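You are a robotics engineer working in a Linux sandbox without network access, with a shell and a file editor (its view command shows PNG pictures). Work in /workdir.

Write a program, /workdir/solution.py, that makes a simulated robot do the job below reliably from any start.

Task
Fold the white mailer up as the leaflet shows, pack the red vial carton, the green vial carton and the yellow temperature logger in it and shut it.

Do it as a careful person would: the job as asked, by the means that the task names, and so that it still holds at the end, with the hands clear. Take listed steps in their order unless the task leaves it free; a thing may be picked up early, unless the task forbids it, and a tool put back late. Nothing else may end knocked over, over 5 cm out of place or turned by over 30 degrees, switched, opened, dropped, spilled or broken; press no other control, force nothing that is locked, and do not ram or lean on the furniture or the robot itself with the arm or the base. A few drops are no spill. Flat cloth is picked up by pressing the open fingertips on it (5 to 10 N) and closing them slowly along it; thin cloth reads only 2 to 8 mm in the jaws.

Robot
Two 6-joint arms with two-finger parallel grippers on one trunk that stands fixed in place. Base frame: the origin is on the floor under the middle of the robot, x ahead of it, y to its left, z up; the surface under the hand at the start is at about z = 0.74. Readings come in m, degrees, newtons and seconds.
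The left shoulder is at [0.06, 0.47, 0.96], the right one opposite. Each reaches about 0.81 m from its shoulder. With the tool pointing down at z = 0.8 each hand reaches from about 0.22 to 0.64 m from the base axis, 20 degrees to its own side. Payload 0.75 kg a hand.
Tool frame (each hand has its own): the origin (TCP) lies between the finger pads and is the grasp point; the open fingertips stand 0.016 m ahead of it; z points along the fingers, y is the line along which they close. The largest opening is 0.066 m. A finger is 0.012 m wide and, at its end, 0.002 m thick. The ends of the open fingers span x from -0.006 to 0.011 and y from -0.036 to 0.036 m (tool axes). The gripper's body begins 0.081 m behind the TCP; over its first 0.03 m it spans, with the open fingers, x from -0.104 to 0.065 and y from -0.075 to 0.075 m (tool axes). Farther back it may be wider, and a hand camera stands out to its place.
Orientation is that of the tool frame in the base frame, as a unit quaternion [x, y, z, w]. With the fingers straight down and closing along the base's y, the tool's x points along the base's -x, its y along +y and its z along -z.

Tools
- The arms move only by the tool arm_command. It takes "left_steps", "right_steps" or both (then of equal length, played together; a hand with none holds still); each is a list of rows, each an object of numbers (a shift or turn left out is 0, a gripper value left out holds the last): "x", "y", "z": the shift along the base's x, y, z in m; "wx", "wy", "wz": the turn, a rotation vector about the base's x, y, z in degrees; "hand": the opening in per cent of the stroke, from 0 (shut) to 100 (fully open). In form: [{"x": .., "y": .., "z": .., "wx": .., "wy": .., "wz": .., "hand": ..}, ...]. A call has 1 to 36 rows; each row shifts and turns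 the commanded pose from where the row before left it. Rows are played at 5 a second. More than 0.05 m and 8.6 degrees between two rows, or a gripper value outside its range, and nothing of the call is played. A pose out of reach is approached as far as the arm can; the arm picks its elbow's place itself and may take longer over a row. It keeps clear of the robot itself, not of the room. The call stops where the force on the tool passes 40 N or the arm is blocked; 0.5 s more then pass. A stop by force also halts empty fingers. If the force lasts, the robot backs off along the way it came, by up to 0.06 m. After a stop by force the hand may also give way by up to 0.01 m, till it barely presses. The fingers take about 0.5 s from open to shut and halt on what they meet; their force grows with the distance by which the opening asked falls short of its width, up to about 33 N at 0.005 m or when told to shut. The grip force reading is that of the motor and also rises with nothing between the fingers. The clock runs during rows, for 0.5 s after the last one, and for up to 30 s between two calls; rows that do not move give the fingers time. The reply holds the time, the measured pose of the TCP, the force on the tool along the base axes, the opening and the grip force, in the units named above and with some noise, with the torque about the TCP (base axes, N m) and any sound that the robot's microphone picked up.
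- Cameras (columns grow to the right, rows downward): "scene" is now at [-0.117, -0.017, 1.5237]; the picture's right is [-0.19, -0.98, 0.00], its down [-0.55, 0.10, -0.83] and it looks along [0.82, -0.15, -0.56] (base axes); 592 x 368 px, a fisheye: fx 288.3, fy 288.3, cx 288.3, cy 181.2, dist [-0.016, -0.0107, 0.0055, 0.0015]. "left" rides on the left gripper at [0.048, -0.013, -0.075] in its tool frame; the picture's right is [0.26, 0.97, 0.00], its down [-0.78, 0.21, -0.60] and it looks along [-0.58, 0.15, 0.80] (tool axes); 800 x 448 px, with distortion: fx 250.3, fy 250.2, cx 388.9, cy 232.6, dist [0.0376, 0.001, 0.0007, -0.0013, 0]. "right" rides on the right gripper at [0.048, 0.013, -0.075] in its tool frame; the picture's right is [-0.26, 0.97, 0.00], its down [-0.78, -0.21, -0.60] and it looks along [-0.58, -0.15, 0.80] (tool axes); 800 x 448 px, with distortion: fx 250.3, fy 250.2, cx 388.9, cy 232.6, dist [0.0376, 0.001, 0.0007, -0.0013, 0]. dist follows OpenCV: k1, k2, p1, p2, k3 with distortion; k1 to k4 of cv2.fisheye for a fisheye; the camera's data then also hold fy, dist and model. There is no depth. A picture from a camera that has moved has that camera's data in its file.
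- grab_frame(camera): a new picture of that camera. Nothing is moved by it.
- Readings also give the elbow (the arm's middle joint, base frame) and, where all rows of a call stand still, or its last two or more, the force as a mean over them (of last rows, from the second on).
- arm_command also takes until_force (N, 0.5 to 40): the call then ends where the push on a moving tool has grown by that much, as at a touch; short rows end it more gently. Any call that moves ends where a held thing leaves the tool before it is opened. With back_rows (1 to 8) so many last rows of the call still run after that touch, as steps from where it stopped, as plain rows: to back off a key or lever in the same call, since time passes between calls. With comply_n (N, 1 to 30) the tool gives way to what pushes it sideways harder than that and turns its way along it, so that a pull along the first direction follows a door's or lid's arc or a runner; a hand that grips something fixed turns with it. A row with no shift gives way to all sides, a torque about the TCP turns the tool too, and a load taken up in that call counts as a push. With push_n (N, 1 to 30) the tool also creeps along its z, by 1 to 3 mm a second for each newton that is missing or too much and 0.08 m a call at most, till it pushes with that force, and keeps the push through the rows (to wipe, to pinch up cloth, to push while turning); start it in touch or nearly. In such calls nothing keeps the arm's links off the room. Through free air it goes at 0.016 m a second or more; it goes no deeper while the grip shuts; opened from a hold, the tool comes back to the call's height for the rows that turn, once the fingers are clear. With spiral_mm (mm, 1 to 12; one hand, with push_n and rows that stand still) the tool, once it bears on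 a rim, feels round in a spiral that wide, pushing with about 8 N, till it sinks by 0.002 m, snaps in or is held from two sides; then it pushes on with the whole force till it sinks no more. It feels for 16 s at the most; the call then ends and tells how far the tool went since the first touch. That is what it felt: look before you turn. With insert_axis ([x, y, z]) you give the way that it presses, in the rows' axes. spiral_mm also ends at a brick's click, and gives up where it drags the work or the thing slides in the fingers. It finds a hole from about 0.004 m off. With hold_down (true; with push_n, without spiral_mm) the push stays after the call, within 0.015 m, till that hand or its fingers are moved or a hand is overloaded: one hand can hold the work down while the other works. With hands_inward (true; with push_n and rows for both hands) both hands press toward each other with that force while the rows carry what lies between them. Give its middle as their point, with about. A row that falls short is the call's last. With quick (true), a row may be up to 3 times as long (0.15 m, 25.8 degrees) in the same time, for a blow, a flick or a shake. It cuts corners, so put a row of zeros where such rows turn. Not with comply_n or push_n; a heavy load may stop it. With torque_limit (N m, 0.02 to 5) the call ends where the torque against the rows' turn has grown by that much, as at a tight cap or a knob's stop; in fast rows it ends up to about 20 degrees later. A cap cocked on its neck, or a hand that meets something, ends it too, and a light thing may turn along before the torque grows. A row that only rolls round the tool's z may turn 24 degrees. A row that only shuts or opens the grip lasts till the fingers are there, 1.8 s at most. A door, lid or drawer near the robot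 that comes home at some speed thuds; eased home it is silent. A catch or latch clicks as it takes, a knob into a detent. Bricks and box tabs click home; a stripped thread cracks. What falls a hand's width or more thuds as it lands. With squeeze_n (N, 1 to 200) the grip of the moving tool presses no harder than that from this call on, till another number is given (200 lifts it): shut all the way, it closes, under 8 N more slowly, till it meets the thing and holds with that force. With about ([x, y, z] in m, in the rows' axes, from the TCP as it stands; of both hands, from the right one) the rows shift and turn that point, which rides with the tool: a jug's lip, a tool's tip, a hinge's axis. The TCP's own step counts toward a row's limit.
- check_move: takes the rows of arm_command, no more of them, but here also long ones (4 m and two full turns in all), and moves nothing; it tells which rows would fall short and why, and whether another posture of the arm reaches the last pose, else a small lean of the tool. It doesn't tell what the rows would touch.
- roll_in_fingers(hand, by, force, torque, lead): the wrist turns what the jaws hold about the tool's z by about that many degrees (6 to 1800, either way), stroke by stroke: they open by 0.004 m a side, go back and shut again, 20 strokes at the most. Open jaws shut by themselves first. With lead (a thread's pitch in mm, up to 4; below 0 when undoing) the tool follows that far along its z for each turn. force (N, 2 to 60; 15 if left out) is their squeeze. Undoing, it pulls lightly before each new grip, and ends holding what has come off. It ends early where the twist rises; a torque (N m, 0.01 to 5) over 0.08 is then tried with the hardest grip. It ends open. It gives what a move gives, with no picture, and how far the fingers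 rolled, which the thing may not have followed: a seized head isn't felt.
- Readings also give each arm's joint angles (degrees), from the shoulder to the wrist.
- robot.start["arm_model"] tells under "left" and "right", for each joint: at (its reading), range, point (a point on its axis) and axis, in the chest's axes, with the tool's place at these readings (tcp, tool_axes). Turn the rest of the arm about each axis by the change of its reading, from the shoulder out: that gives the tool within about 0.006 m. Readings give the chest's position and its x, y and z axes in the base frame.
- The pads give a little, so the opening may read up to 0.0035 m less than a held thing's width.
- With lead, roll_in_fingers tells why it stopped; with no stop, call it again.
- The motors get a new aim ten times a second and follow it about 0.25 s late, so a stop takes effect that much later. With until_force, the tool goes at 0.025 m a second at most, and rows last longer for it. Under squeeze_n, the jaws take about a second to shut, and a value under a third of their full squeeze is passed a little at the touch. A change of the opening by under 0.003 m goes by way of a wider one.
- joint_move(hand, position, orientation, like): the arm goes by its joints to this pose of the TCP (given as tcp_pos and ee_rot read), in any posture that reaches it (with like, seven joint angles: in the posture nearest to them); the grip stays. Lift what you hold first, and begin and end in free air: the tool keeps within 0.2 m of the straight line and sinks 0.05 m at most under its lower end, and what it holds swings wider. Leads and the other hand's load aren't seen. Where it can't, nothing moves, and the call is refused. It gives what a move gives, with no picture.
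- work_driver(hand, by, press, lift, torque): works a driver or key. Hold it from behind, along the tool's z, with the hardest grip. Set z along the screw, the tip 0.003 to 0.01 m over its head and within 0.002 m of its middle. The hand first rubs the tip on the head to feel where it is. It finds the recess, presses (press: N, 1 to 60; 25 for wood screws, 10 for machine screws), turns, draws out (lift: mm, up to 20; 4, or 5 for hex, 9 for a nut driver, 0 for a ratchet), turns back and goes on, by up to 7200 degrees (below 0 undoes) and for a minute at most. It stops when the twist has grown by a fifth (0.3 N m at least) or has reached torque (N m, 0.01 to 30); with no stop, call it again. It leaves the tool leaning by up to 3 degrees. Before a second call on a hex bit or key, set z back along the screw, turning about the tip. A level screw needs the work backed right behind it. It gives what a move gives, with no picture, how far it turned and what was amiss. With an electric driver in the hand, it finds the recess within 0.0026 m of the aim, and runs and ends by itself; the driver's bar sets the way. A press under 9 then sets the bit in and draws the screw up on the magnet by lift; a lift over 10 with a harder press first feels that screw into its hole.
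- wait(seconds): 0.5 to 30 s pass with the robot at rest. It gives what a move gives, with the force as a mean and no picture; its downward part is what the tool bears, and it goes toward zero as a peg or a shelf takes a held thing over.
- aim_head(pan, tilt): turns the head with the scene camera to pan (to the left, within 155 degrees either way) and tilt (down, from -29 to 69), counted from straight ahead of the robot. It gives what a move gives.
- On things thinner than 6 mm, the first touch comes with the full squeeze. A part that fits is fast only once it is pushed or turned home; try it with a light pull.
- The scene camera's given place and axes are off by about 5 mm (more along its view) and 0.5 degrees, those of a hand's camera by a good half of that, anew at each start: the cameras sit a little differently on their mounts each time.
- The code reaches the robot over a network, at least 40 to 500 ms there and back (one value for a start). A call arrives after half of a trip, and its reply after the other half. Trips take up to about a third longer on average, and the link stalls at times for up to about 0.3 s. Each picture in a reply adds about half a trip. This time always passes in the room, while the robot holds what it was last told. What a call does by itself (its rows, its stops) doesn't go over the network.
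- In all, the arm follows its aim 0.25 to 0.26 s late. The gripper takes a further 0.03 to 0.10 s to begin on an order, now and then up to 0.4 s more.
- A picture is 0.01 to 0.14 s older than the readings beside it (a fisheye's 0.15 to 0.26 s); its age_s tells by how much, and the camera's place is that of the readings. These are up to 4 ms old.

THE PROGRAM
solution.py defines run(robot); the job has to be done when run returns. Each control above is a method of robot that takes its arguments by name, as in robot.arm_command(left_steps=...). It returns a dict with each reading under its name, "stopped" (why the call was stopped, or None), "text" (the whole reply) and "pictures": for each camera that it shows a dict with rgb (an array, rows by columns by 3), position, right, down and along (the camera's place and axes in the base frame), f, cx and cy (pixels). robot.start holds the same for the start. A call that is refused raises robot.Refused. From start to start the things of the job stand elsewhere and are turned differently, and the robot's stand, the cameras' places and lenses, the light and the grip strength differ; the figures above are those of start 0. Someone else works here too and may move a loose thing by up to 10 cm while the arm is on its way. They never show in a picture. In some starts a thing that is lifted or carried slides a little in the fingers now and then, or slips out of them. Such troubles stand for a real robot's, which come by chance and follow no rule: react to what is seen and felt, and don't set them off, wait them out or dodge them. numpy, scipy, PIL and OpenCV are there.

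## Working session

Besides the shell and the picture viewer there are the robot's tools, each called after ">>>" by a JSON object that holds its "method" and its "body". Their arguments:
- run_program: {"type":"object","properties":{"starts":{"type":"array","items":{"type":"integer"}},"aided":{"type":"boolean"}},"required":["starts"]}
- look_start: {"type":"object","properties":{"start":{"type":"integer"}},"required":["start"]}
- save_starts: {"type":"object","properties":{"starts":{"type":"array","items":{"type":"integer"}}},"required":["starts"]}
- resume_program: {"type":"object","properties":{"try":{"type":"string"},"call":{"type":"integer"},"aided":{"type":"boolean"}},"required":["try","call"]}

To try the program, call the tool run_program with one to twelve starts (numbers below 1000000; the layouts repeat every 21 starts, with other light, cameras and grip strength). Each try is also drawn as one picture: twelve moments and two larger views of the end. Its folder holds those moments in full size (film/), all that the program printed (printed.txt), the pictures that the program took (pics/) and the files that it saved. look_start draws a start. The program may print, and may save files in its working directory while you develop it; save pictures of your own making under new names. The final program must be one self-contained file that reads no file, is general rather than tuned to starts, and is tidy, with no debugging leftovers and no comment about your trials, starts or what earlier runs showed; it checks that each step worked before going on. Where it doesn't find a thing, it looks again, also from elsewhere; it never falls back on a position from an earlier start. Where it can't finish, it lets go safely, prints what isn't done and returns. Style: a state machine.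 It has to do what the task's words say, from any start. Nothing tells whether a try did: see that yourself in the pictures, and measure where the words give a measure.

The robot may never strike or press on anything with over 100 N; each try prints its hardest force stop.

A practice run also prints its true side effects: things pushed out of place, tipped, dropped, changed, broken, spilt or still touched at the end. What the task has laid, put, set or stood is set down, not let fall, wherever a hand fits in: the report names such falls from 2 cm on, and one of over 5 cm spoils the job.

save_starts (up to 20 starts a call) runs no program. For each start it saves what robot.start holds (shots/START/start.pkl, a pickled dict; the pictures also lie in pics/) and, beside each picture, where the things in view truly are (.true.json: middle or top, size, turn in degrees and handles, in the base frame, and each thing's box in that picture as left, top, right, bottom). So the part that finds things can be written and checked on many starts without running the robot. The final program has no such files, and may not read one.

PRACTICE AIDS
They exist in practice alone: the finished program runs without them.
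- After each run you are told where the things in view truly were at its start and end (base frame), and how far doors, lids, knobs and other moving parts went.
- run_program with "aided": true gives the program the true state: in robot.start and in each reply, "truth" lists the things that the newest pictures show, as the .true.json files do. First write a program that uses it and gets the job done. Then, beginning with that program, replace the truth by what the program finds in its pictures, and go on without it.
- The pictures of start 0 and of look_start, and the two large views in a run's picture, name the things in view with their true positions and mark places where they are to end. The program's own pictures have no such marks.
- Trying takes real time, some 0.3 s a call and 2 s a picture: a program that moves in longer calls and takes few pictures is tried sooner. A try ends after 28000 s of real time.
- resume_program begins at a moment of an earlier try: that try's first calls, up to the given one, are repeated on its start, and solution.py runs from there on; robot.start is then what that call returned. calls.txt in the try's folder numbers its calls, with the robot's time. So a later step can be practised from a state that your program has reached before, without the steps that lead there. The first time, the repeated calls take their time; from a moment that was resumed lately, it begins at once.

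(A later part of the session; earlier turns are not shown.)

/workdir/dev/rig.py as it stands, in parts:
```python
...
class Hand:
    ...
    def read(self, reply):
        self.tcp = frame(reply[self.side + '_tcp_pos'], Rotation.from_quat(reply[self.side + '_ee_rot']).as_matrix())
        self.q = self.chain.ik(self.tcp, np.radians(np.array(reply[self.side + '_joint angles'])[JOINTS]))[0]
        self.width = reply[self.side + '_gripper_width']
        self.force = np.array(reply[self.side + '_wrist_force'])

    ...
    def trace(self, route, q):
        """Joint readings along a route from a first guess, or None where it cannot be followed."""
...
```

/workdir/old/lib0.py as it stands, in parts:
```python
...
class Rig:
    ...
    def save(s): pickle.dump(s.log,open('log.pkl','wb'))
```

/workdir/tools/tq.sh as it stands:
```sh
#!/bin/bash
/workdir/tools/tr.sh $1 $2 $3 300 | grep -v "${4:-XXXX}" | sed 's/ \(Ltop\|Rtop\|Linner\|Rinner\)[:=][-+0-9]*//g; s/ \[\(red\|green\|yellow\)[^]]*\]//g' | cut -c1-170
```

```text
truly, at the start (base frame, m): white mailer middle [0.29, -0.01, 0.741], turned -104.0 degrees; red vial carton middle [0.209, 0.269, 0.756], turned -80.0 degrees; white mailer inside top [0.294, -0.011, 0.743], turned -104.0 degrees; green vial carton middle [0.331, 0.273, 0.756], turned -120.0 degrees; yellow temperature logger middle [0.456, -0.373, 0.749], turned -79.0 degrees; white mailer left inner wall middle [0.336, 0.179, 0.741], turned to 0.0 degrees (shut 90.0, open 0.0); white mailer left wall top middle [0.328, 0.145, 0.741], turned to 0.0 degrees (shut 90.0, open 0.0); white mailer left outer wall middle [0.319, 0.111, 0.741], turned to -0.0 degrees (shut 90.0, open 0.0); white mailer left back ear middle [0.398, 0.081, 0.741], turned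 to 0.0 degrees (shut 90.0, open 0.0); white mailer left front ear middle [0.235, 0.12, 0.741], turned to -0.0 degrees (shut 90.0, open 0.0); white mailer left lid wing middle [0.479, 0.052, 0.741], turned to 0.0 degrees (shut 90.0, open 0.0); white mailer right outer wall middle [0.26, -0.131, 0.741], turned to -0.0 degrees (shut 90.0, open 0.0); white mailer right wall top middle [0.252, -0.165, 0.741], turned to 0.0 degrees (shut 90.0, open 0.0); white mailer right back ear middle [0.344, -0.14, 0.741], turned to 0.0 degrees (shut 90.0, open 0.0); white mailer right front ear middle [0.181, -0.101, 0.741], turned to -0.0 degrees (shut 90.0, open 0.0); white mailer back wall middle [0.373, -0.03, 0.741], turned to -0.0 degrees (shut 90.0, open 0.0)
truly, at the end (base frame, m): white mailer left wall top middle [0.359, 0.076, 0.804], turned to 93.5 degrees (shut 90.0, open 0.0); white mailer left outer wall middle [0.359, 0.08, 0.773], turned to 89.6 degrees (shut 90.0, open 0.0); white mailer right wall top middle [0.361, -0.104, 0.805], turned to 80.6 degrees (shut 90.0, open 0.0); white mailer left lid wing middle [0.361, 0.068, 0.779], turned to 89.9 degrees (shut 90.0, open 0.0); white mailer left inner wall middle [0.359, 0.072, 0.773], turned to 85.8 degrees (shut 90.0, open 0.0); white mailer right outer wall middle [0.361, -0.107, 0.773], turned to 89.6 degrees (shut 90.0, open 0.0); white mailer right inner wall middle [0.361, -0.1, 0.775], turned to 98.7 degrees (shut 90.0, open 0.0); white mailer lid middle [0.361, -0.014, 0.802], turned to 92.2 degrees (shut 90.0, open 0.0); white mailer front wall middle [0.306, -0.014, 0.773], turned to 90.0 degrees (shut 90.0, open 0.0); white mailer back wall middle [0.414, -0.013, 0.773], turned to 90.3 degrees (shut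 90.0, open 0.0)
truly, parts that move: white mailer left inner wall turns from 90 (shut) to 0 (open) degrees: 0 at the start, -0.1 to 110.6 on the way, 85.8 at the end; white mailer left wall top turns from 90 (shut) to 0 (open) degrees: 0 at the start, -0.1 to 98.6 on the way, 93.5 at the end; white mailer left outer wall turns from 90 (shut) to 0 (open) degrees: -0 at the start, -0.1 to 90.3 on the way, 89.6 at the end; white mailer left back ear turns from 90 (shut) to 0 (open) degrees: 0 at the start, -75.8 to 172 on the way, 89.5 at the end; white mailer left front ear turns from 90 (shut) to 0 (open) degrees: -0 at the start, -76.5 to 172 on the way, 89.5 at the end; white mailer left lid wing turns from 90 (shut) to 0 (open) degrees: 0 at the start, -16 to 172 on the way, 89.9 at the end; white mailer right outer wall turns from 90 (shut) to 0 (open) degrees: -0 at the start, -3.1 to 90.4 on the way, 89.6 at the end; white mailer right wall top turns from 90 (shut) to 0 (open) degrees: 0 at the start, -0.2 to 98.7 on the way, 80.6 at the end

start 159: the program ran to its end; ended at 1238 s after 884 calls; force stops 0; side effects: none; picture: runs/129_start159/film.png
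truly, at the start (base frame, m): white mailer middle [0.337, -0.13, 0.741], turned -111.0 degrees; red vial carton middle [0.317, 0.309, 0.756], turned -113.0 degrees; white mailer inside top [0.341, -0.131, 0.743], turned -111.0 degrees; green vial carton middle [0.39, 0.252, 0.756], turned -59.0 degrees; yellow temperature logger middle [0.396, -0.426, 0.749], turned -123.0 degrees; white mailer left inner wall middle [0.407, 0.051, 0.741], turned to 0.0 degrees (shut 90.0, open 0.0); white mailer left wall top middle [0.394, 0.019, 0.741], turned to 0.0 degrees (shut 90.0, open 0.0); white mailer left front ear middle [0.299, 0.007, 0.741], turned to -0.0 degrees (shut 90.0, open 0.0); white mailer left outer wall middle [0.382, -0.013, 0.741], turned to -0.0 degrees (shut 90.0, open 0.0); white mailer right back ear middle [0.375, -0.266, 0.741], turned to 0.0 degrees (shut 90.0, open 0.0); white mailer left back ear middle [0.456, -0.054, 0.741], turned to 0.0 degrees (shut 90.0, open 0.0); white mailer right lid wing middle [0.458, -0.289, 0.741], turned to 0.0 degrees (shut 90.0, open 0.0); white mailer right outer wall middle [0.292, -0.247, 0.741], turned to -0.0 degrees (shut 90.0, open 0.0); white mailer front wall middle [0.257, -0.099, 0.741], turned to 0.0 degrees (shut 90.0, open 0.0); white mailer right wall top middle [0.28, -0.279, 0.741], turned to 0.0 degrees (shut 90.0, open 0.0); white mailer back wall middle [0.417, -0.161, 0.741], turned to -0.0 degrees (shut 90.0, open 0.0)
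truly, at the end (base frame, m): white mailer left wall top middle [0.371, 0.076, 0.804], turned to 93.8 degrees (shut 90.0, open 0.0); white mailer left outer wall middle [0.372, 0.079, 0.773], turned to 89.6 degrees (shut 90.0, open 0.0); white mailer right wall top middle [0.361, -0.104, 0.805], turned to 89.5 degrees (shut 90.0, open 0.0); white mailer left lid wing middle [0.375, 0.067, 0.779], turned to 90.0 degrees (shut 90.0, open 0.0); white mailer left inner wall middle [0.371, 0.072, 0.773], turned to 85.6 degrees (shut 90.0, open 0.0); white mailer right outer wall middle [0.36, -0.108, 0.773], turned to 89.6 degrees (shut 90.0, open 0.0); white mailer right lid wing middle [0.366, -0.096, 0.779], turned to 89.8 degrees (shut 90.0, open 0.0); white mailer right inner wall middle [0.361, -0.1, 0.774], turned to 89.9 degrees (shut 90.0, open 0.0); white mailer lid middle [0.37, -0.014, 0.802], turned to 94.3 degrees (shut 90.0, open 0.0); white mailer front wall middle [0.313, -0.011, 0.773], turned to 91.0 degrees (shut 90.0, open 0.0); white mailer back wall middle [0.421, -0.017, 0.773], turned to 88.2 degrees (shut 90.0, open 0.0)
truly, parts that move: white mailer left inner wall turns from 90 (shut) to 0 (open) degrees: 0 at the start, -0.1 to 109.9 on the way, 85.6 at the end; white mailer left wall top turns from 90 (shut) to 0 (open) degrees: 0 at the start, -0.1 to 97.7 on the way, 93.8 at the end; white mailer left front ear turns from 90 (shut) to 0 (open) degrees: -0 at the start, -77.1 to 172 on the way, 89.5 at the end; white mailer left outer wall turns from 90 (shut) to 0 (open) degrees: -0 at the start, -0.1 to 90.4 on the way, 89.6 at the end; white mailer right back ear turns from 90 (shut) to 0 (open) degrees: 0 at the start, -73.7 to 172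 on the way, 89.5 at the end; white mailer left back ear turns from 90 (shut) to 0 (open) degrees: 0 at the start, -73.7 to 172 on the way, 89.5 at the end; white mailer right lid wing turns from 90 (shut) to 0 (open) degrees: 0 at the start, 0 to 172 on the way, 89.8 at the end; white mailer right outer wall turns from 90 (shut) to 0 (open) degrees: -0 at the start, -2.5 to 90.3 on the way, 89.6 at the end

start 160: the program ran to its end; ended at 1160 s after 838 calls; force stops 0; side effects: none; picture: runs/129_start160/film.png
truly, at the start (base frame, m): white mailer middle [0.321, -0.063, 0.741], turned -103.0 degrees; red vial carton middle [0.243, 0.276, 0.756], turned -67.0 degrees; white mailer inside top [0.325, -0.064, 0.743], turned -103.0 degrees; green vial carton middle [0.414, 0.269, 0.756], turned -79.0 degrees; yellow temperature logger middle [0.452, -0.422, 0.749], turned -62.0 degrees; white mailer right back ear middle [0.379, -0.192, 0.741], turned to 0.0 degrees (shut 90.0, open 0.0); white mailer back wall middle [0.405, -0.082, 0.741], turned to -0.0 degrees (shut 90.0, open 0.0); white mailer left wall top middle [0.356, 0.093, 0.741], turned to 0.0 degrees (shut 90.0, open 0.0); white mailer left inner wall middle [0.364, 0.127, 0.741], turned to 0.0 degrees (shut 90.0, open 0.0); white mailer right lid wing middle [0.464, -0.202, 0.741], turned to 0.0 degrees (shut 90.0, open 0.0); white mailer left outer wall middle [0.349, 0.059, 0.741], turned to -0.0 degrees (shut 90.0, open 0.0); white mailer right outer wall middle [0.294, -0.185, 0.741], turned to -0.0 degrees (shut 90.0, open 0.0); white mailer lid middle [0.487, -0.1, 0.741], turned to -0.0 degrees (shut 90.0, open 0.0); white mailer right wall top middle [0.287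, -0.219, 0.741], turned to 0.0 degrees (shut 90.0, open 0.0); white mailer left front ear middle [0.264, 0.066, 0.741], turned to -0.0 degrees (shut 90.0, open 0.0); white mailer left back ear middle [0.428, 0.03, 0.741], turned to 0.0 degrees (shut 90.0, open 0.0)
truly, at the end (base frame, m): white mailer left wall top middle [0.366, 0.064, 0.804], turned to 92.2 degrees (shut 90.0, open 0.0); white mailer right wall top middle [0.361, -0.116, 0.805], turned to 83.4 degrees (shut 90.0, open 0.0); white mailer left outer wall middle [0.367, 0.067, 0.773], turned to 89.6 degrees (shut 90.0, open 0.0); white mailer left lid wing middle [0.37, 0.056, 0.779], turned to 90.2 degrees (shut 90.0, open 0.0); white mailer left inner wall middle [0.366, 0.06, 0.773], turned to 87.2 degrees (shut 90.0, open 0.0); white mailer right outer wall middle [0.361, -0.12, 0.773], turned to 89.6 degrees (shut 90.0, open 0.0); white mailer right inner wall middle [0.361, -0.112, 0.774], turned to 95.9 degrees (shut 90.0, open 0.0); white mailer right lid wing middle [0.365, -0.107, 0.779], turned to 91.9 degrees (shut 90.0, open 0.0); white mailer lid middle [0.366, -0.026, 0.802], turned to 93.5 degrees (shut 90.0, open 0.0); white mailer front wall middle [0.31, -0.024, 0.773], turned to 90.4 degrees (shut 90.0, open 0.0); white mailer back wall middle [0.418, -0.028, 0.773], turned to 89.1 degrees (shut 90.0, open 0.0)
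truly, parts that move: white mailer right back ear turns from 90 (shut) to 0 (open) degrees: 0 at the start, -75.7 to 172 on the way, 89.5 at the end; white mailer back wall turns from 90 (shut) to 0 (open) degrees: -0 at the start, -0.1 to 162.4 on the way, 89.1 at the end; white mailer left wall top turns from 90 (shut) to 0 (open) degrees: 0 at the start, 0 to 98 on the way, 92.2 at the end; white mailer left inner wall turns from 90 (shut) to 0 (open) degrees: 0 at the start, -0.1 to 109.7 on the way, 87.2 at the end; white mailer right lid wing turns from 90 (shut) to 0 (open) degrees: 0 at the start, -4.4 to 172 on the way, 91.9 at the end; white mailer left outer wall turns from 90 (shut) to 0 (open) degrees: -0 at the start, -0.1 to 90.4 on the way, 89.6 at the end; white mailer right outer wall turns from 90 (shut) to 0 (open) degrees: -0 at the start, -4.4 to 90.4 on the way, 89.6 at the end; white mailer lid turns from 90 (shut) to 0 (open) degrees: -0 at the start, -92.7 to 93.5 on the way, 93.5 at the end
```

```bash
cd /workdir; cat > tools/ends.py <<'E'
import sys, glob
from PIL import Image, ImageDraw
runs=sorted(glob.glob(f'/workdir/runs/{sys.argv[1]}_start*'))
W=Image.new('RGB',(4*400,((len(runs)+1)//2)*240))
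import numpy as np
for i,r in enumerate(runs):
    f=sorted(glob.glob(r+'/pics/*scene.png'),key=lambda p:int(p.split('/')[-1].split('_')[0]))
    def yellow(p):
        a=np.array(Image.open(p).convert('RGB')).astype(int)[190:280,240:350]
        return ((a[...,0]-a[...,2]>70)&(a[...,1]-a[...,2]>45)).sum()
    best=[p for p in f[-14:] if yellow(p)>25]
    for j,p in enumerate((best[0] if best else f[-6],f[-1])):
        im=Image.open(p).convert('RGB').crop((195,160,395,280)).resize((400,240),Image.LANCZOS)
        ImageDraw.Draw(im).text((4,4),r.split('start')[-1]+' '+p.split('/')[-1],fill='yellow')
        W.paste(im,(800*(i%2)+400*j,240*(i//2)))
W.save('/workdir/v/a.png')
E
python3 tools/ends.py 129
```

```text
(no output)
```

View /workdir/v/a.png

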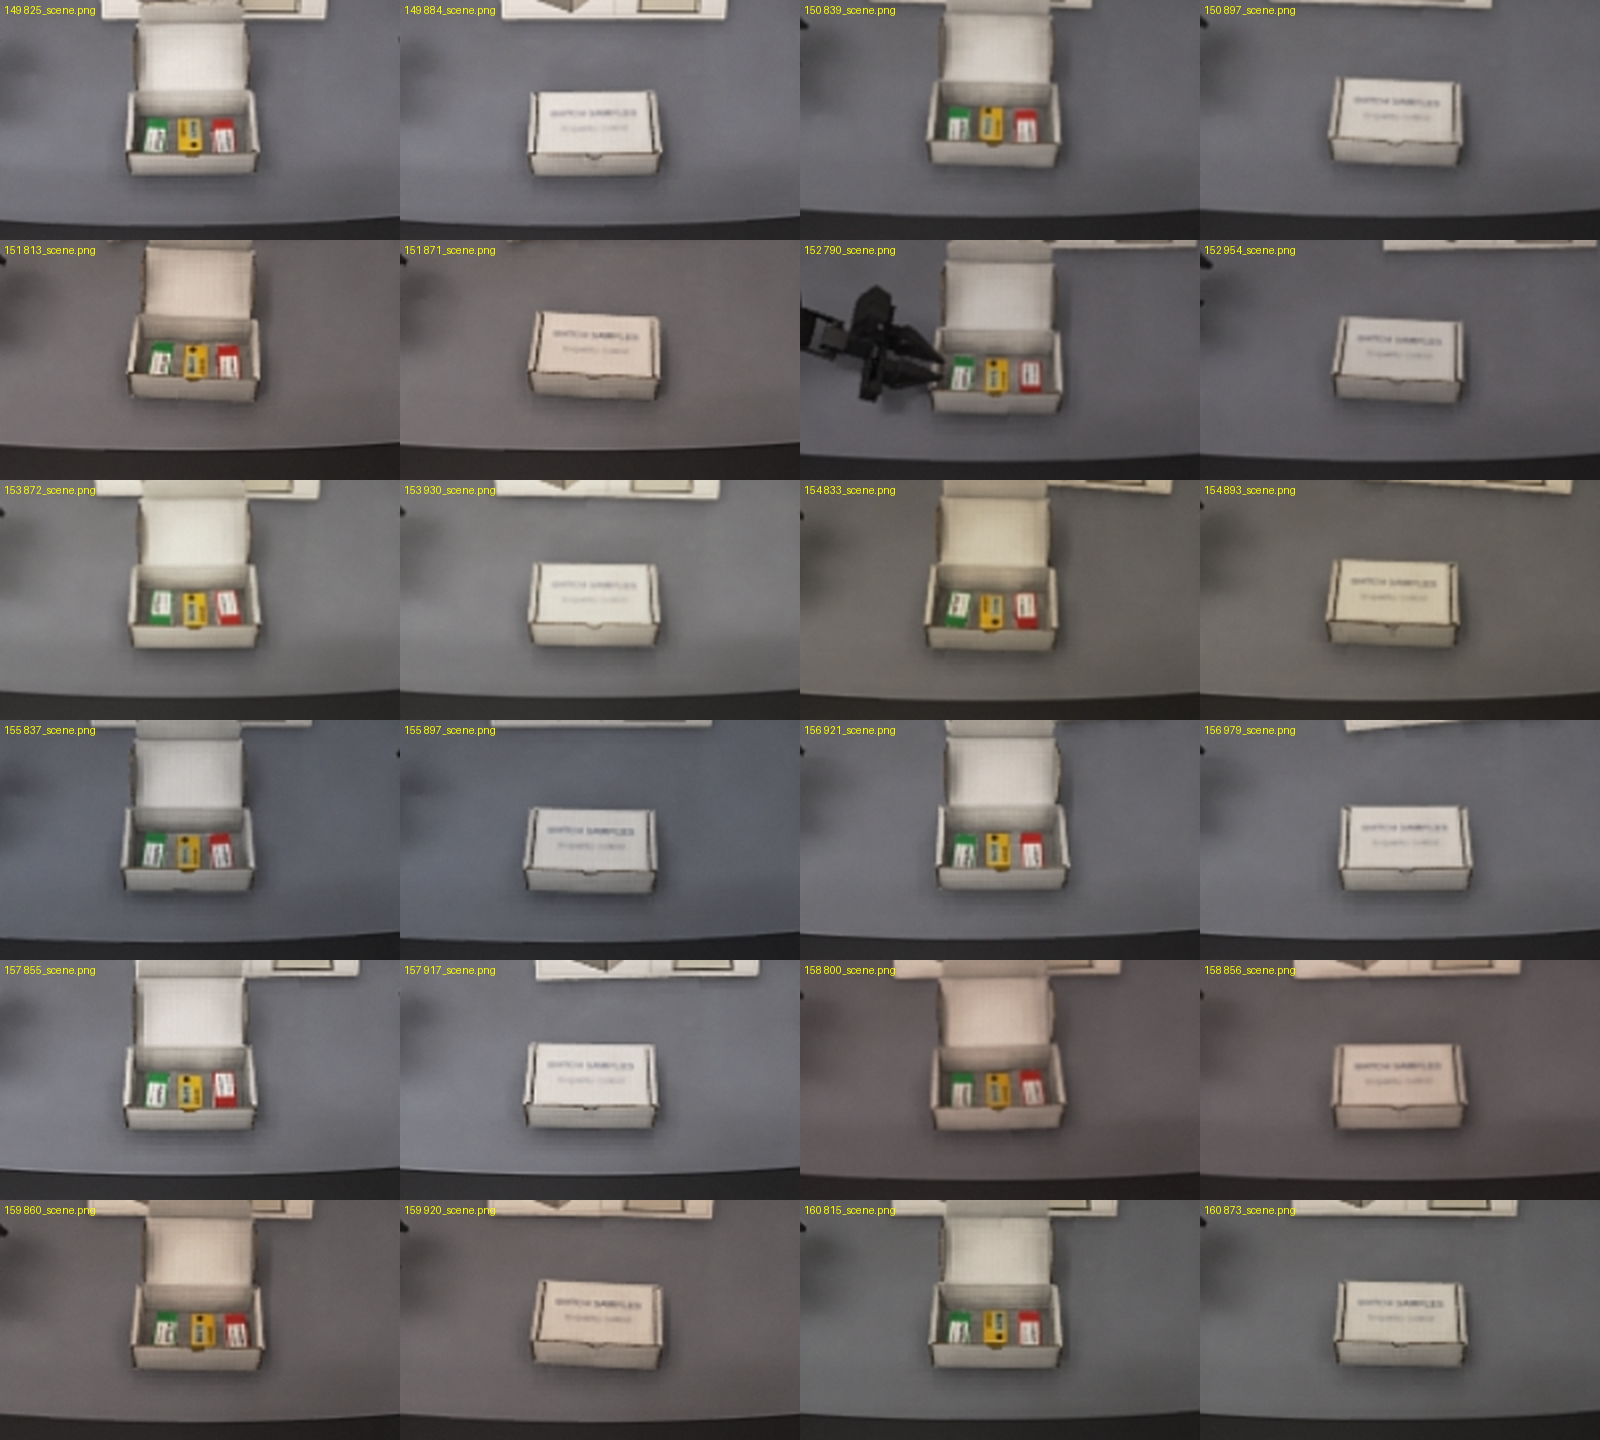

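```bash
cd /workdir; for s in 153 156 152; do echo "--- $s"; grep -n -i "stop\|refus" runs/129_start$s/calls.txt | cut -c1-260 | head -5; done; sed -n 30,37p runs/129_start153/calls.txt | cut -c1-250; awk '/^def touch_down/,/^def let_go/' dev/moves.py; awk '/^def sliding_hold/,/^def slide/' dev/moves.py; grep -n -B14 -A3 "did not arrive" dev/rig.py
```

```text
--- 153
--- 156
--- 152
30 42.2 s arm_command
31 43.2 s arm_command
32 44.2 s arm_command
33 46.2 s arm_command
34 48.0 s arm_command
35 49.0 s joint_move
36 50.0 s joint_move
37 51.2 s arm_command
def touch_down(rig, tips):
    """Lowers fingertips (hand -> pose) till they touch, and trims the hands so that they just do at these poses."""
    going = list(tips)
    for depth in (-0.0035, 0, 0.003, 0.006):
        rig.move({hand: shift(0, 0, -depth) @ tips[hand] for hand in going}, speed=0.025)
        going = [hand for hand in going if (hand.tip - hand.aimed)[2, 3] < 0.0025 and hand.force[2] < 13]
        if not going:
            break
    for hand, tip in tips.items():
        hand.trim = np.clip(hand.trim + (hand.tip - tip)[2, 3] - 0.001, -0.008, 0.008)


def bear_down(rig, hand, tip, force):
    """Presses on the card, with the reading (which includes the joints' friction) well under the robot's limit."""
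    rig.move({hand: tip}, speed=0.007)
    for _ in range(2):
        more = np.clip((24 - np.linalg.norm(hand.force)) / 1.2, -8, force + hand.push[2])
        if abs(more) > 1:
            rig.follow(hand, [(tip, hand.push - share * more * UP) for share in (0.5, 1)])


def hold(rig, hand, p, along, closing=None, width=0.03, force=10):
    """Holds the card down at a point with both fingertips."""
    at = lower(rig, hand, p, along, cross(along, UP) if closing is None else closing, width, 13)
    touch_down(rig, {hand: at(5.5)})
    bear_down(rig, hand, at(5), force)


def let_go(rig, hand, away):
def sliding_hold(rig, hand):
    """Where a hand presses to slide the mailer: its pose for a pose of the mailer and a height, and its opening."""
    if hand.side in rig.locked:
        return lambda box, z: on_ridge(rig, box, hand.sign, z), 0.025
    spot = mm(-25, hand.sign * 146)
    spot[0] += np.clip(0.27 - apply(rig.box, np.r_[spot, 0])[0], 0, 0.04)      # the gripper keeps off the robot's base
    if rig.angles['back'] < 30:
        spot = apply(inv(rig.box), (max(rig.box[0, 3], 0.27), rig.box[1, 3] + 0.085 * hand.sign, TABLE))[:2]
    return lambda box, z: pose(apply(box, np.r_[spot, z / 1000]), (-0.1, -0.7 * hand.sign, -1), (0, 1, 0)), 0


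def slide(rig, goal, holds, drive):
236-        if whole:
237-            try:
238-                self.command(hand, hand.chain.fk(q), q)
239-            except self.robot.Refused as refusal:
240-                if not halvings:
241-                    raise Trouble(f'the {hand.side} arm cannot go there ({refusal})')
242-                whole = False
243-        if not whole:
244-            middles = [hand.q + t * (q - hand.q) for t in (0.5, 0.4, 0.6, 0.3, 0.7)]
245-            self.jump(hand, max(middles, key=lambda p: min(abs(p[4]), 0.25)), halvings - 1)
246-            return self.jump(hand, q, halvings - 1)
247-        if self.reply['stopped'] or np.abs(q - hand.q).max() > 0.5 or gap(hand.tcp, hand.command)[0] > 0.06:
248-            hand.stopped()
249-            hand.bumps = hand.bumps[-1:] + [hand.q]
250:            raise Trouble(f'the {hand.side} arm did not arrive')
251-        hand.goal, hand.lead, hand.push = hand.q, q - hand.q, np.zeros(3)
252-
253-    def other(self, hand):
```

```bash
cd /workdir; python3 - <<'E'
import glob,re
# force levels after slides on the flat blank / all slides, in the two aided batches
for f in sorted(glob.glob('/workdir/runs/12[45]_start*/trace.txt')):
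    L=open(f).read().split('\n')
    out=[]
    for i,l in enumerate(L):
        if re.match(r'\d+ bring/slide',l) and 'touch_down' in L[i-2] and int(l.split()[0])<60:
            g=lambda s:re.findall(r'([LR]) \S+ off (\S+) F (\S+)',s)
            out.append(' | '.join(' '.join(f'{h}:{o}/{F}' for h,o,F in g(L[k])) for k in (i-2,i-1,i))); break
    print(f.split('start')[1][:3],*out)
E
sed -n '/    def move/,/    def stroke/p' dev/rig.py; sed -n '/    def row_to/,/    def stopped/p' dev/rig.py
```

```text
117 L:-0,-1,0/-9,10,8 R:-0,1,1/-8,-5,9 | L:0,-2,3/-8,13,10 R:0,2,3/-12,-8,16 | L:0,-2,2/5,-9,7 R:0,2,2/-2,1,10
118 L:-0,-0,-0/-6,8,8 R:1,1,1/-6,-6,8 | L:0,-2,3/-8,11,12 R:1,2,3/-8,-9,14 | L:0,-2,2/3,-4,7 R:1,2,2/6,5,3
119 L:-1,-2,0/-5,6,6 R:4,1,2/-3,-4,7 | L:-1,-2,3/-4,7,9 R:5,1,5/-7,-10,18 | L:-1,-3,2/-0,-1,10 R:4,0,2/5,6,2
120 L:-0,-1,-1/-6,5,7 R:0,1,0/-6,-9,8 | L:0,-1,2/-8,9,13 R:1,2,3/-8,-12,13 | L:1,-2,2/-8,7,22 R:1,1,2/2,3,5
121 L:1,2,1/-9,13,10 R:1,2,2/-8,-8,13 | L:1,2,4/-10,16,15 R:1,2,2/-6,-8,13 | L:2,2,2/2,-6,6 R:1,2,2/-6,-3,19
122 L:1,-2,2/-6,9,10 R:1,1,2/-8,-7,12 | L:2,-2,5/-6,10,13 R:2,2,5/-9,-11,18 | L:0,-1,2/6,-8,3 R:2,0,2/8,9,0
123 L:3,-1,2/-7,10,12 R:3,1,2/-4,-6,9 | L:3,-2,5/-6,14,19 R:5,1,5/-8,-11,16 | L:3,-1,2/8,-10,0 R:3,-0,2/1,6,2
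124 L:1,-2,1/-2,3,5 R:1,1,2/-6,-8,11 | L:1,-3,4/-3,7,10 R:1,1,5/-9,-11,15 | L:1,-2,2/8,-10,3 R:1,1,2/8,8,4
125 L:1,-2,1/-9,12,11 R:1,0,3/-6,-8,13 | L:1,-3,4/-6,10,12 R:1,0,3/-10,-8,14 | L:1,-2,2/8,-10,5 R:2,0,2/-1,2,4
126 L:1,-1,1/-6,9,11 R:2,1,1/-6,-6,9 | L:1,-1,4/-9,16,18 R:3,2,4/-5,-8,13 | L:1,-1,2/4,-4,5 R:3,1,2/3,6,3
127 L:1,0,0/-8,9,9 R:0,2,1/-6,-6,8 | L:1,-1,3/-7,10,11 R:1,2,4/-8,-9,15 | L:1,-1,2/-0,-4,7 R:0,2,2/5,4,1
128 L:1,-2,2/-8,8,9 R:1,1,-0/-6,-5,9 | L:2,-2,5/-6,9,14 R:1,2,3/-5,-6,13 | L:1,-1,2/6,-10,2 R:1,2,2/1,4,6
129 L:1,-1,-0/-6,8,9 R:1,0,1/-6,-10,10 | L:1,-1,2/-8,9,15 R:2,0,3/-9,-12,15 | L:1,-2,2/-3,1,12 R:2,0,2/2,6,4
130 L:1,2,0/-6,6,7 R:-0,1,1/-6,-5,9 | L:2,1,3/-7,9,11 R:-1,2,4/-4,-8,12 | L:2,1,2/1,-4,7 R:-1,1,2/4,6,3
131 L:2,2,2/-7,11,12 R:1,3,2/-9,-8,11 | L:2,2,5/-12,16,19 R:1,3,5/-10,-10,17 | L:2,2,3/3,-5,6 R:0,2,2/8,10,2
132 L:2,-1,4/-6,11,13 R:2,1,1/-7,-8,11 | L:2,-1,4/-7,10,13 R:2,3,4/-10,-13,20 | L:2,-1,2/3,-6,3 R:2,3,2/3,7,3
133 L:4,1,2/-5,5,10 R:1,1,1/-8,-8,10 | L:4,1,5/-8,10,15 R:1,2,4/-10,-11,16 | L:3,2,2/6,-7,3 R:1,2,2/4,7,2
134 L:3,-0,1/-6,6,8 R:3,0,2/-7,-8,11 | L:3,-1,4/-6,8,12 R:3,1,5/-8,-11,14 | L:3,-0,2/3,-5,4 R:2,-0,2/9,9,4
135 L:2,0,1/-6,6,9 R:0,1,0/-6,-5,7 | L:2,-0,4/-10,11,13 R:1,2,3/-9,-9,13 | L:1,2,2/2,-3,4 R:1,2,2/2,1,9
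136 L:1,0,3/-8,12,13 R:1,1,2/-8,-9,12 | R:1,2,5/-9,-12,20 | L:2,-0,2/3,-8,3 R:1,2,2/5,7,2
137 L:1,0,2/-9,8,11 R:1,2,2/-5,-10,13 | L:2,-0,4/-10,12,18 R:1,3,5/-8,-12,17 | L:2,0,2/6,-9,3 R:1,1,2/5,9,1
138 L:1,0,1/-7,8,8 R:-1,1,0/-8,-4,8 | L:1,0,4/-12,16,12 R:-0,1,3/-11,-7,14 | L:1,1,2/2,-6,5 R:0,2,2/0,2,11
139 L:-1,0,-1/-7,8,6 R:1,1,0/-6,-4,6 | L:0,-1,2/-8,10,11 R:1,1,2/-7,-6,10 | L:1,-2,2/-3,5,18 R:2,1,2/-2,2,12
148 L:-0,-1,2/-5,8,12 R:0,2,3/-6,-8,14 | L:1,-3,5/-5,12,14 | L:0,-2,2/9,-12,4 R:1,2,2/3,2,11
    def move(self, paths, speed=0.12, spin=30, opening=None, push=None, settle=0, **options):
        """Takes the fingertips along paths (hand -> pose or list of poses, of equal lengths)."""
        paths = {hand: [hand.aimed] + (path if isinstance(path, list) else [path]) for hand, path in paths.items()}
        legs = len(next(iter(paths.values()))) - 1
        cost = [max(max(d / speed, a / spin) for d, a in (gap(path[i], path[i + 1]) for path in paths.values()))
                for i in range(legs)]
        clock = np.r_[0, np.cumsum(np.array(cost) + 1e-6)]
        count = int(np.ceil(clock[-1] * 5))
        goals = {hand: [] for hand in paths}
        for hand, path in paths.items():
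            q = hand.goal
            for t in np.arange(1, count + 1) * clock[-1] / count:
                i = min(np.searchsorted(clock, t) - 1, legs - 1)
                q, miss = hand.joints_for(blend(path[i], path[i + 1], (t - clock[i]) / (clock[i + 1] - clock[i])), q)
                if miss > 0.003:
                    raise Trouble(f'the {hand.side} hand cannot reach {np.round(path[i + 1][:3, 3], 3)}')
                goals[hand].append(q)
        rows = {hand: [] for hand in paths}
        for hand in paths:
            before, after = hand.push, np.array((push or {}).get(hand, (0, 0, 0)), float)
            for i, q in enumerate(goals[hand]):
                hand.push = before + (after - before) * min(1, (i + 1) / min(count, 3))
                rows[hand].append(hand.row_along(q))
        for hand, width in (opening or {}).items():
            told = before = hand.opening
            for i, row in enumerate(rows[hand]):
                now = before + (width - before) * (i + 1) / count
                if i + 1 == count or min(abs(now - told), abs(width - now)) > 0.0035:
                    row['hand'], told = percent(now), now
            hand.opening = width
        self.play(rows, **options)
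        self.settle(list(paths), settle)

    def follow(self, hand, steps):
        """One row for each (fingertip pose, push)."""
        rows = []
        for tip, push in steps:
            hand.push = np.array(push, float)
            rows.append(hand.row_along(hand.joints_for(tip, hand.goal)[0]))
        self.play({hand: rows})

    def stroke(self, hand, keys, speed=0.04, spin=30):
    def row_to(self, goal, lead):
        """The row (tool pose and opening) that commands these joint readings, with this lead over the friction."""
        T, J = self.chain.jacobian(goal)
        load = J.T @ np.r_[self.push, cross(T[:3, :3] @ TIP[:3, 3], self.push)]
        self.goal, self.lead = goal, lead
        return {'pose': self.chain.fk(goal + lead + load / STIFFNESS)}

    def row_along(self, goal):
        return self.row_to(goal, np.clip(self.lead + 10 * (goal - self.goal), *LEAD))

    def stopped(self):
```

```bash
cd /workdir; python3 - <<'E'
import re
for s in (156,152):
    L=[l.split() for l in open(f'/workdir/runs/129_start{s}/calls.txt') if l[0].isdigit()]
    if s==152:
        print(' '.join(f"{l[0]}:{l[3][:5]}:{l[1][:-2]}" for l in L[755:860]))
E
ls runs/129_start152/pics | grep png | sort -n | tail -32 | tr '\n' ' '; cat runs/129_start152/printed.txt
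```

```text
756:grab_:955 757:arm_c:956 758:joint:958 759:joint:959 760:joint:961 761:joint:963 762:joint:964 763:arm_c:965 764:arm_c:966 765:arm_c:971 766:arm_c:973 767:arm_c:974 768:arm_c:975 769:arm_c:977 770:joint:978 771:joint:978 772:joint:979 773:arm_c:980 774:arm_c:982 775:arm_c:983 776:arm_c:984 777:arm_c:986 778:arm_c:987 779:joint:989 780:joint:992 781:arm_c:993 782:joint:996 783:arm_c:998 784:grab_:998 785:grab_:998 786:grab_:998 787:arm_c:1001 788:joint:1004 789:joint:1005 790:arm_c:1007 791:arm_c:1008 792:arm_c:1009 793:arm_c:1010 794:grab_:1010 795:grab_:1010 796:arm_c:1012 797:joint:1014 798:arm_c:1015 799:arm_c:1016 800:arm_c:1018 801:arm_c:1022 802:arm_c:1024 803:arm_c:1026 804:arm_c:1027 805:arm_c:1028 806:arm_c:1028 807:arm_c:1030 808:joint:1031 809:joint:1034 810:arm_c:1035 811:joint:1038 812:arm_c:1040 813:grab_:1040 814:grab_:1040 815:grab_:1040 816:arm_c:1042 817:joint:1045 818:joint:1046 819:arm_c:1048 820:arm_c:1049 821:grab_:1049 822:grab_:1049 823:arm_c:1051 824:joint:1054 825:arm_c:1056 826:arm_c:1061 827:arm_c:1063 828:joint:1067 829:arm_c:1068 830:grab_:1068 831:grab_:1068 832:arm_c:1069 833:arm_c:1070 834:arm_c:1072 835:joint:1073 836:joint:1076 837:arm_c:1077 838:grab_:1077 839:grab_:1078 840:grab_:1078 841:arm_c:1079 842:joint:1082 843:arm_c:1083 844:arm_c:1084 845:arm_c:1086 846:grab_:1086 847:grab_:1086 848:arm_c:1087 849:joint:1090 850:joint:1091 851:arm_c:1092 852:arm_c:1098 853:arm_c:1100 854:joint:1103 855:joint:1104 856:arm_c:1105 857:grab_:1105 858:grab_:1105 859:arm_c:1107 860:arm_c:1107
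819_scene.png 820_left.png 821_right.png 829_scene.png 830_right.png 848_scene.png 849_left.png 850_right.png 856_scene.png 857_right.png 865_scene.png 866_right.png 873_scene.png 874_left.png 875_right.png 881_scene.png 882_left.png 892_scene.png 893_left.png 899_scene.png 900_left.png 901_right.png 909_scene.png 910_right.png 924_scene.png 925_left.png 943_scene.png 944_left.png 945_right.png 954_scene.png 955_left.png 956_right.png shut: the left arm did not arrive
```

```bash
cd /workdir; python3 - <<'E'
from PIL import Image
d='/workdir/runs/129_start152/pics/'
f=['856_scene.png','865_scene.png','873_scene.png','881_scene.png']
W=Image.new('RGB',(1184,736))
for i,p in enumerate(f): W.paste(Image.open(d+p),(592*(i%2),368*(i//2)))
W.save('/workdir/v/a.png')
E
awk '/^def hold_ridge/,/^def lid_key/' dev/moves.py; awk '/^def catch_tuck/,/^def off_lid/' dev/moves.py; sed -n '/    def command/,/    def other/p' dev/rig.py | head -24;  sed -n '/    def travel/,$p' dev/rig.py; grep -h "lid\b" /dev/null; tools/tq.sh 125_start131 770 812 XXX | grep -A3 -B6 "leave_ridge" | head -30
```

```text
def hold_ridge(rig, hand):
    """Presses on the top of a side wall, where the fingers also stop the lid's wing."""
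    at = lambda z: on_ridge(rig, rig.box, hand.sign, z)
    rig.travel(hand, [at(30) @ shift(0, 0, -0.05), at(30), at(5)], 0.025)
    rig.move({hand: [at(20), at(6)]}, speed=0.08, settle=2)
    rig.move({hand: at(4)}, speed=0.004, push={hand: -8 * UP})


def leave_ridge(rig, hand):
    rig.move({hand: hand.aimed})
    rig.move({hand: shift(0, 0, 0.003) @ hand.aimed})
    rig.move({hand: frame(rig.box[:3, :3] @ mm(-5, hand.sign * 60, 20)) @ hand.aimed})


def back_up(rig, hand):
    """Lays the back of a finger against the back wall, as a stop."""
    for slant in (0.45, 0.38, 0.3):
        along = (-slant, -hand.sign * 0.75, -0.48)
        at = lambda u, z: rig.box @ pose(mm(u, hand.sign * 24, z), along, cross(along, UP), -UP)
        if hand.can_follow([at(85, 80), at(68, 42), at(58, 42)]):
            break
    rig.travel(hand, [at(85, 80), at(68, 42), at(58, 42)], 0)
    rig.move({hand: at(68, 42)}, speed=0.08, settle=2)
    rig.move({hand: at(60, 42)}, speed=0.02)


def lid_key(box, s, lid, tuck, d, a, off, lean):
def catch_tuck(rig, hand):
    """Presses on the tuck flap till the lid is up against the helper, then folds the flap in between the fingers."""
    lid, tuck = rig.angles['lid'], rig.angles['tuck']
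    keys = lid_keys(rig, hand, [(lid, tuck, *RAISE[0][2:])] + [key for key in RAISE[1:] if key[0] > lid] + CATCH)
    tips = [key[0] for key in keys + lid_keys(rig, hand, ENTER + SEAT)]
    rig.travel(hand, [shift(0.02, 0, 0.04) @ tips[0]] + tips + off_lid(tips[-1]), keys[0][1])
    rig.move({hand: shift(0.012, 0, 0.004) @ tips[0]}, settle=1)
    rig.stroke(hand, keys[:-len(CATCH)])
    rig.stroke(hand, keys[-len(CATCH):])
    rig.angles.update(lid=26, tuck=108)


def off_lid(tip):
    def command(self, hand, T, q):
        """Goes to a tool pose by the joints; afterwards the commanded pose is known exactly."""
        self.take(self.robot.joint_move(hand=hand.side, position=T[:3, 3].tolist(),
                                        orientation=Rotation.from_matrix(T[:3, :3]).as_quat().tolist(),
                                        like=np.degrees(np.insert(q, 2, 0)).tolist()))
        hand.command = T

    def resume(self, hand, T):
        """Takes up a commanded pose again after a stop, which has left it at about the measured one."""
        try:
            self.command(hand, T, hand.q)
        except self.robot.Refused:
            hand.command = hand.tcp

    def jump(self, hand, q, halvings=3):
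        """Goes straight by the joints to these readings, in halves where the tool would swing wide."""
        path = np.array([hand.chain.fk(p)[:3, 3] for p in np.linspace(hand.q, q, 9)])
        swing = np.linalg.norm(path - np.linspace(path[0], path[-1], 9), axis=1).max()
        whole = not halvings or (swing < 0.12 and path[:, 2].min() > min(path[0, 2], path[-1, 2]) - 0.025)
        if whole:
            try:
                self.command(hand, hand.chain.fk(q), q)
            except self.robot.Refused as refusal:
                if not halvings:
    def travel(self, hand, route, opening=None):
        """Goes through free air to the start of a route, in the posture that suits all of it."""
        if np.hypot(*(route[0] - hand.tip)[:2, 3]) > 0.07:
            hand.trim = 0.0
        q = hand.posture_for(route)
        if opening is not None and opening < hand.width - 0.002:
            self.grip({hand: opening})
        self.go(hand, q)
        if opening is not None and opening > hand.width + 0.002:
            self.grip({hand: opening})

    def play(self, rows, **options):
        """Plays rows for one or both hands."""
        rows = split_long_rows(rows)
        while count := min(36, *map(len, rows.values())):
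            steps = {hand.side + '_steps': as_steps(hand.command, part[:count]) for hand, part in rows.items()}
            reply = self.take(self.robot.arm_command(**steps, **options))
            why = reply['stopped'] or ('out of reach' if 'out of reach' in reply['text'] else '')
            slipped = re.search(r'row (\d+).*held thing left', why)
            if why and (self.load or not slipped):
                for hand in self.hands.values():
                    if reply['stopped'] or f'{hand.side} hand out of reach' in reply['text']:
                        hand.stopped()
                raise Trouble(re.split('[;]| [(]the', why)[0])
            count = int(slipped[1]) if slipped else count
            for hand, part in rows.items():
                hand.command, rows[hand] = part[count - 1]['pose'], part[count:]
            if slipped:     # card that gives way in the jaws counts as a thing that has left them
                for hand in self.hands.values():
                    self.resume(hand, hand.command)

    def move(self, paths, speed=0.12, spin=30, opening=None, push=None, settle=0, **options):
        """Takes the fingertips along paths (hand -> pose or list of poses, of equal lengths)."""
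        paths = {hand: [hand.aimed] + (path if isinstance(path, list) else [path]) for hand, path in paths.items()}
        legs = len(next(iter(paths.values()))) - 1
        cost = [max(max(d / speed, a / spin) for d, a in (gap(path[i], path[i + 1]) for path in paths.values()))
                for i in range(legs)]
        clock = np.r_[0, np.cumsum(np.array(cost) + 1e-6)]
        count = int(np.ceil(clock[-1] * 5))
        goals = {hand: [] for hand in paths}
        for hand, path in paths.items():
            q = hand.goal
            for t in np.arange(1, count + 1) * clock[-1] / count:
                i = min(np.searchsorted(clock, t) - 1, legs - 1)
                q, miss = hand.joints_for(blend(path[i], path[i + 1], (t - clock[i]) / (clock[i + 1] - clock[i])), q)
                if miss > 0.003:
                    raise Trouble(f'the {hand.side} hand cannot reach {np.round(path[i + 1][:3, 3], 3)}')
                goals[hand].append(q)
        rows = {hand: [] for hand in paths}
        for hand in paths:
            before, after = hand.push, np.array((push or {}).get(hand, (0, 0, 0)), float)
            for i, q in enumerate(goals[hand]):
                hand.push = before + (after - before) * min(1, (i + 1) / min(count, 3))
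                rows[hand].append(hand.row_along(q))
        for hand, width in (opening or {}).items():
            told = before = hand.opening
            for i, row in enumerate(rows[hand]):
                now = before + (width - before) * (i + 1) / count
                if i + 1 == count or min(abs(now - told), abs(width - now)) > 0.0035:
                    row['hand'], told = percent(now), now
            hand.opening = width
        self.play(rows, **options)
        self.settle(list(paths), settle)

    def follow(self, hand, steps):
        """One row for each (fingertip pose, push)."""
        rows = []
        for tip, push in steps:
            hand.push = np.array(push, float)
            rows.append(hand.row_along(hand.joints_for(tip, hand.goal)[0]))
        self.play({hand: rows})

    def stroke(self, hand, keys, speed=0.04, spin=30):
        """Takes one hand through (fingertip pose, opening, push) keys, all three changing together."""
        rows, last, told = [], (hand.aimed, hand.opening, hand.push), hand.opening
        for key in keys:
            d, angle = gap(last[0], key[0])
            count = max(1, round(5 * max((d + abs(key[1] - last[1]) / 2) / speed, angle / spin)))
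            for t in np.arange(1, count + 1) / count:
                q, miss = hand.joints_for(blend(last[0], key[0], t), hand.goal)
                if miss > 0.003:
                    raise Trouble(f'the {hand.side} hand cannot reach {np.round(key[0][:3, 3], 3)}')
                hand.push = (1 - t) * np.array(last[2], float) + t * np.array(key[2], float)
                rows.append(hand.row_along(q))
                width = (1 - t) * last[1] + t * key[1]
                if abs(width - told) > 0.0032 or (width == 0 < told):
                    rows[-1]['hand'], told = percent(width), width
            last = key
        hand.opening = told
        self.play({hand: rows})

    def settle(self, hands, tries=2, within=0.001):
        """Corrects for what the friction has left between goal and reading."""
        for _ in range(tries):
            rows = {}
            for hand in hands:
                off = gap(hand.tip, hand.aimed)
                if off[0] > within or off[1] > 1.0:
                    e = hand.goal - hand.q
                    edge = np.where(e > 0, np.maximum(LEAD[1], hand.lead), np.minimum(LEAD[0], hand.lead))
                    near = np.abs(edge - hand.lead) < np.radians(0.25)
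                    lead = np.where(near, hand.lead + e, edge)
                    lead = np.where(np.abs(e) < np.radians(0.07), hand.lead, lead)
                    rows[hand] = [hand.row_to(hand.goal, np.clip(lead, LEAD[0] - 0.015, LEAD[1] + 0.015)), {}]
            if not rows:
                return
            self.play(rows)

    def grip(self, widths, **options):
        for hand, width in widths.items():
            hand.opening = width
        self.play({hand: [{'hand': percent(width)}, {}] for hand, width in widths.items()}, **options)

    def look(self, hand=None):
        """A picture from a hand (with the camera's true pose) or from the head."""
        name = hand.side if hand else 'scene'
        reply = self.robot.grab_frame(camera=name)
        view = View(reply['pictures'][name])
        view.hand = hand
        if hand:
            view.q = hand.chain.ik(view.reported @ inv(hand.mount_read), hand.q)[0]
            view.pose = hand.camera(view.q)
            view.opening = hand.width
        else:
            view.pose = self.head @ view.reported
        return view
770 shut/catch_tuck L -20,75,69 off 2,-1,0 F -2,1,19 w24.5 R 18,4,152 off 0,1,-2 F 10,8,-2 w53.5 lid=23 tuck=74
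771 shut/catch_tuck R 12,8,138 off -3,0,-2 F -11,-8,5 w40.8 lid=25 tuck=112 Lwing=92
772 shut/leave_ridge L -20,75,69 off 2,-1,0 F -3,1,8 w24.5
773 shut/leave_ridge L -21,76,70 off 1,0,-2 F 7,-6,-8 w24.6 Lwing=91
774 shut/leave_ridge L -26,135,92 off 1,-1,0 F 7,-5,-8 w24.6 R 13,9,138 off -2,1,-2 F -7,-7,4 w40.8 [white 357,-8,1,-93,0] tuck=110
  #59 q0.90 box 368,-9,-3 moved 4,1,0 lid=25 tuck=110 ERR 10,-1,-0.3
781 back_up/travel L -24,258,274 off -5,0,63 F -2,-1,-7 w0.0 [white 359,-7,1,-93,0]
782 back_up/travel L 83,27,70 off 107,-232,-204 F -20,13,5 w0.0
```

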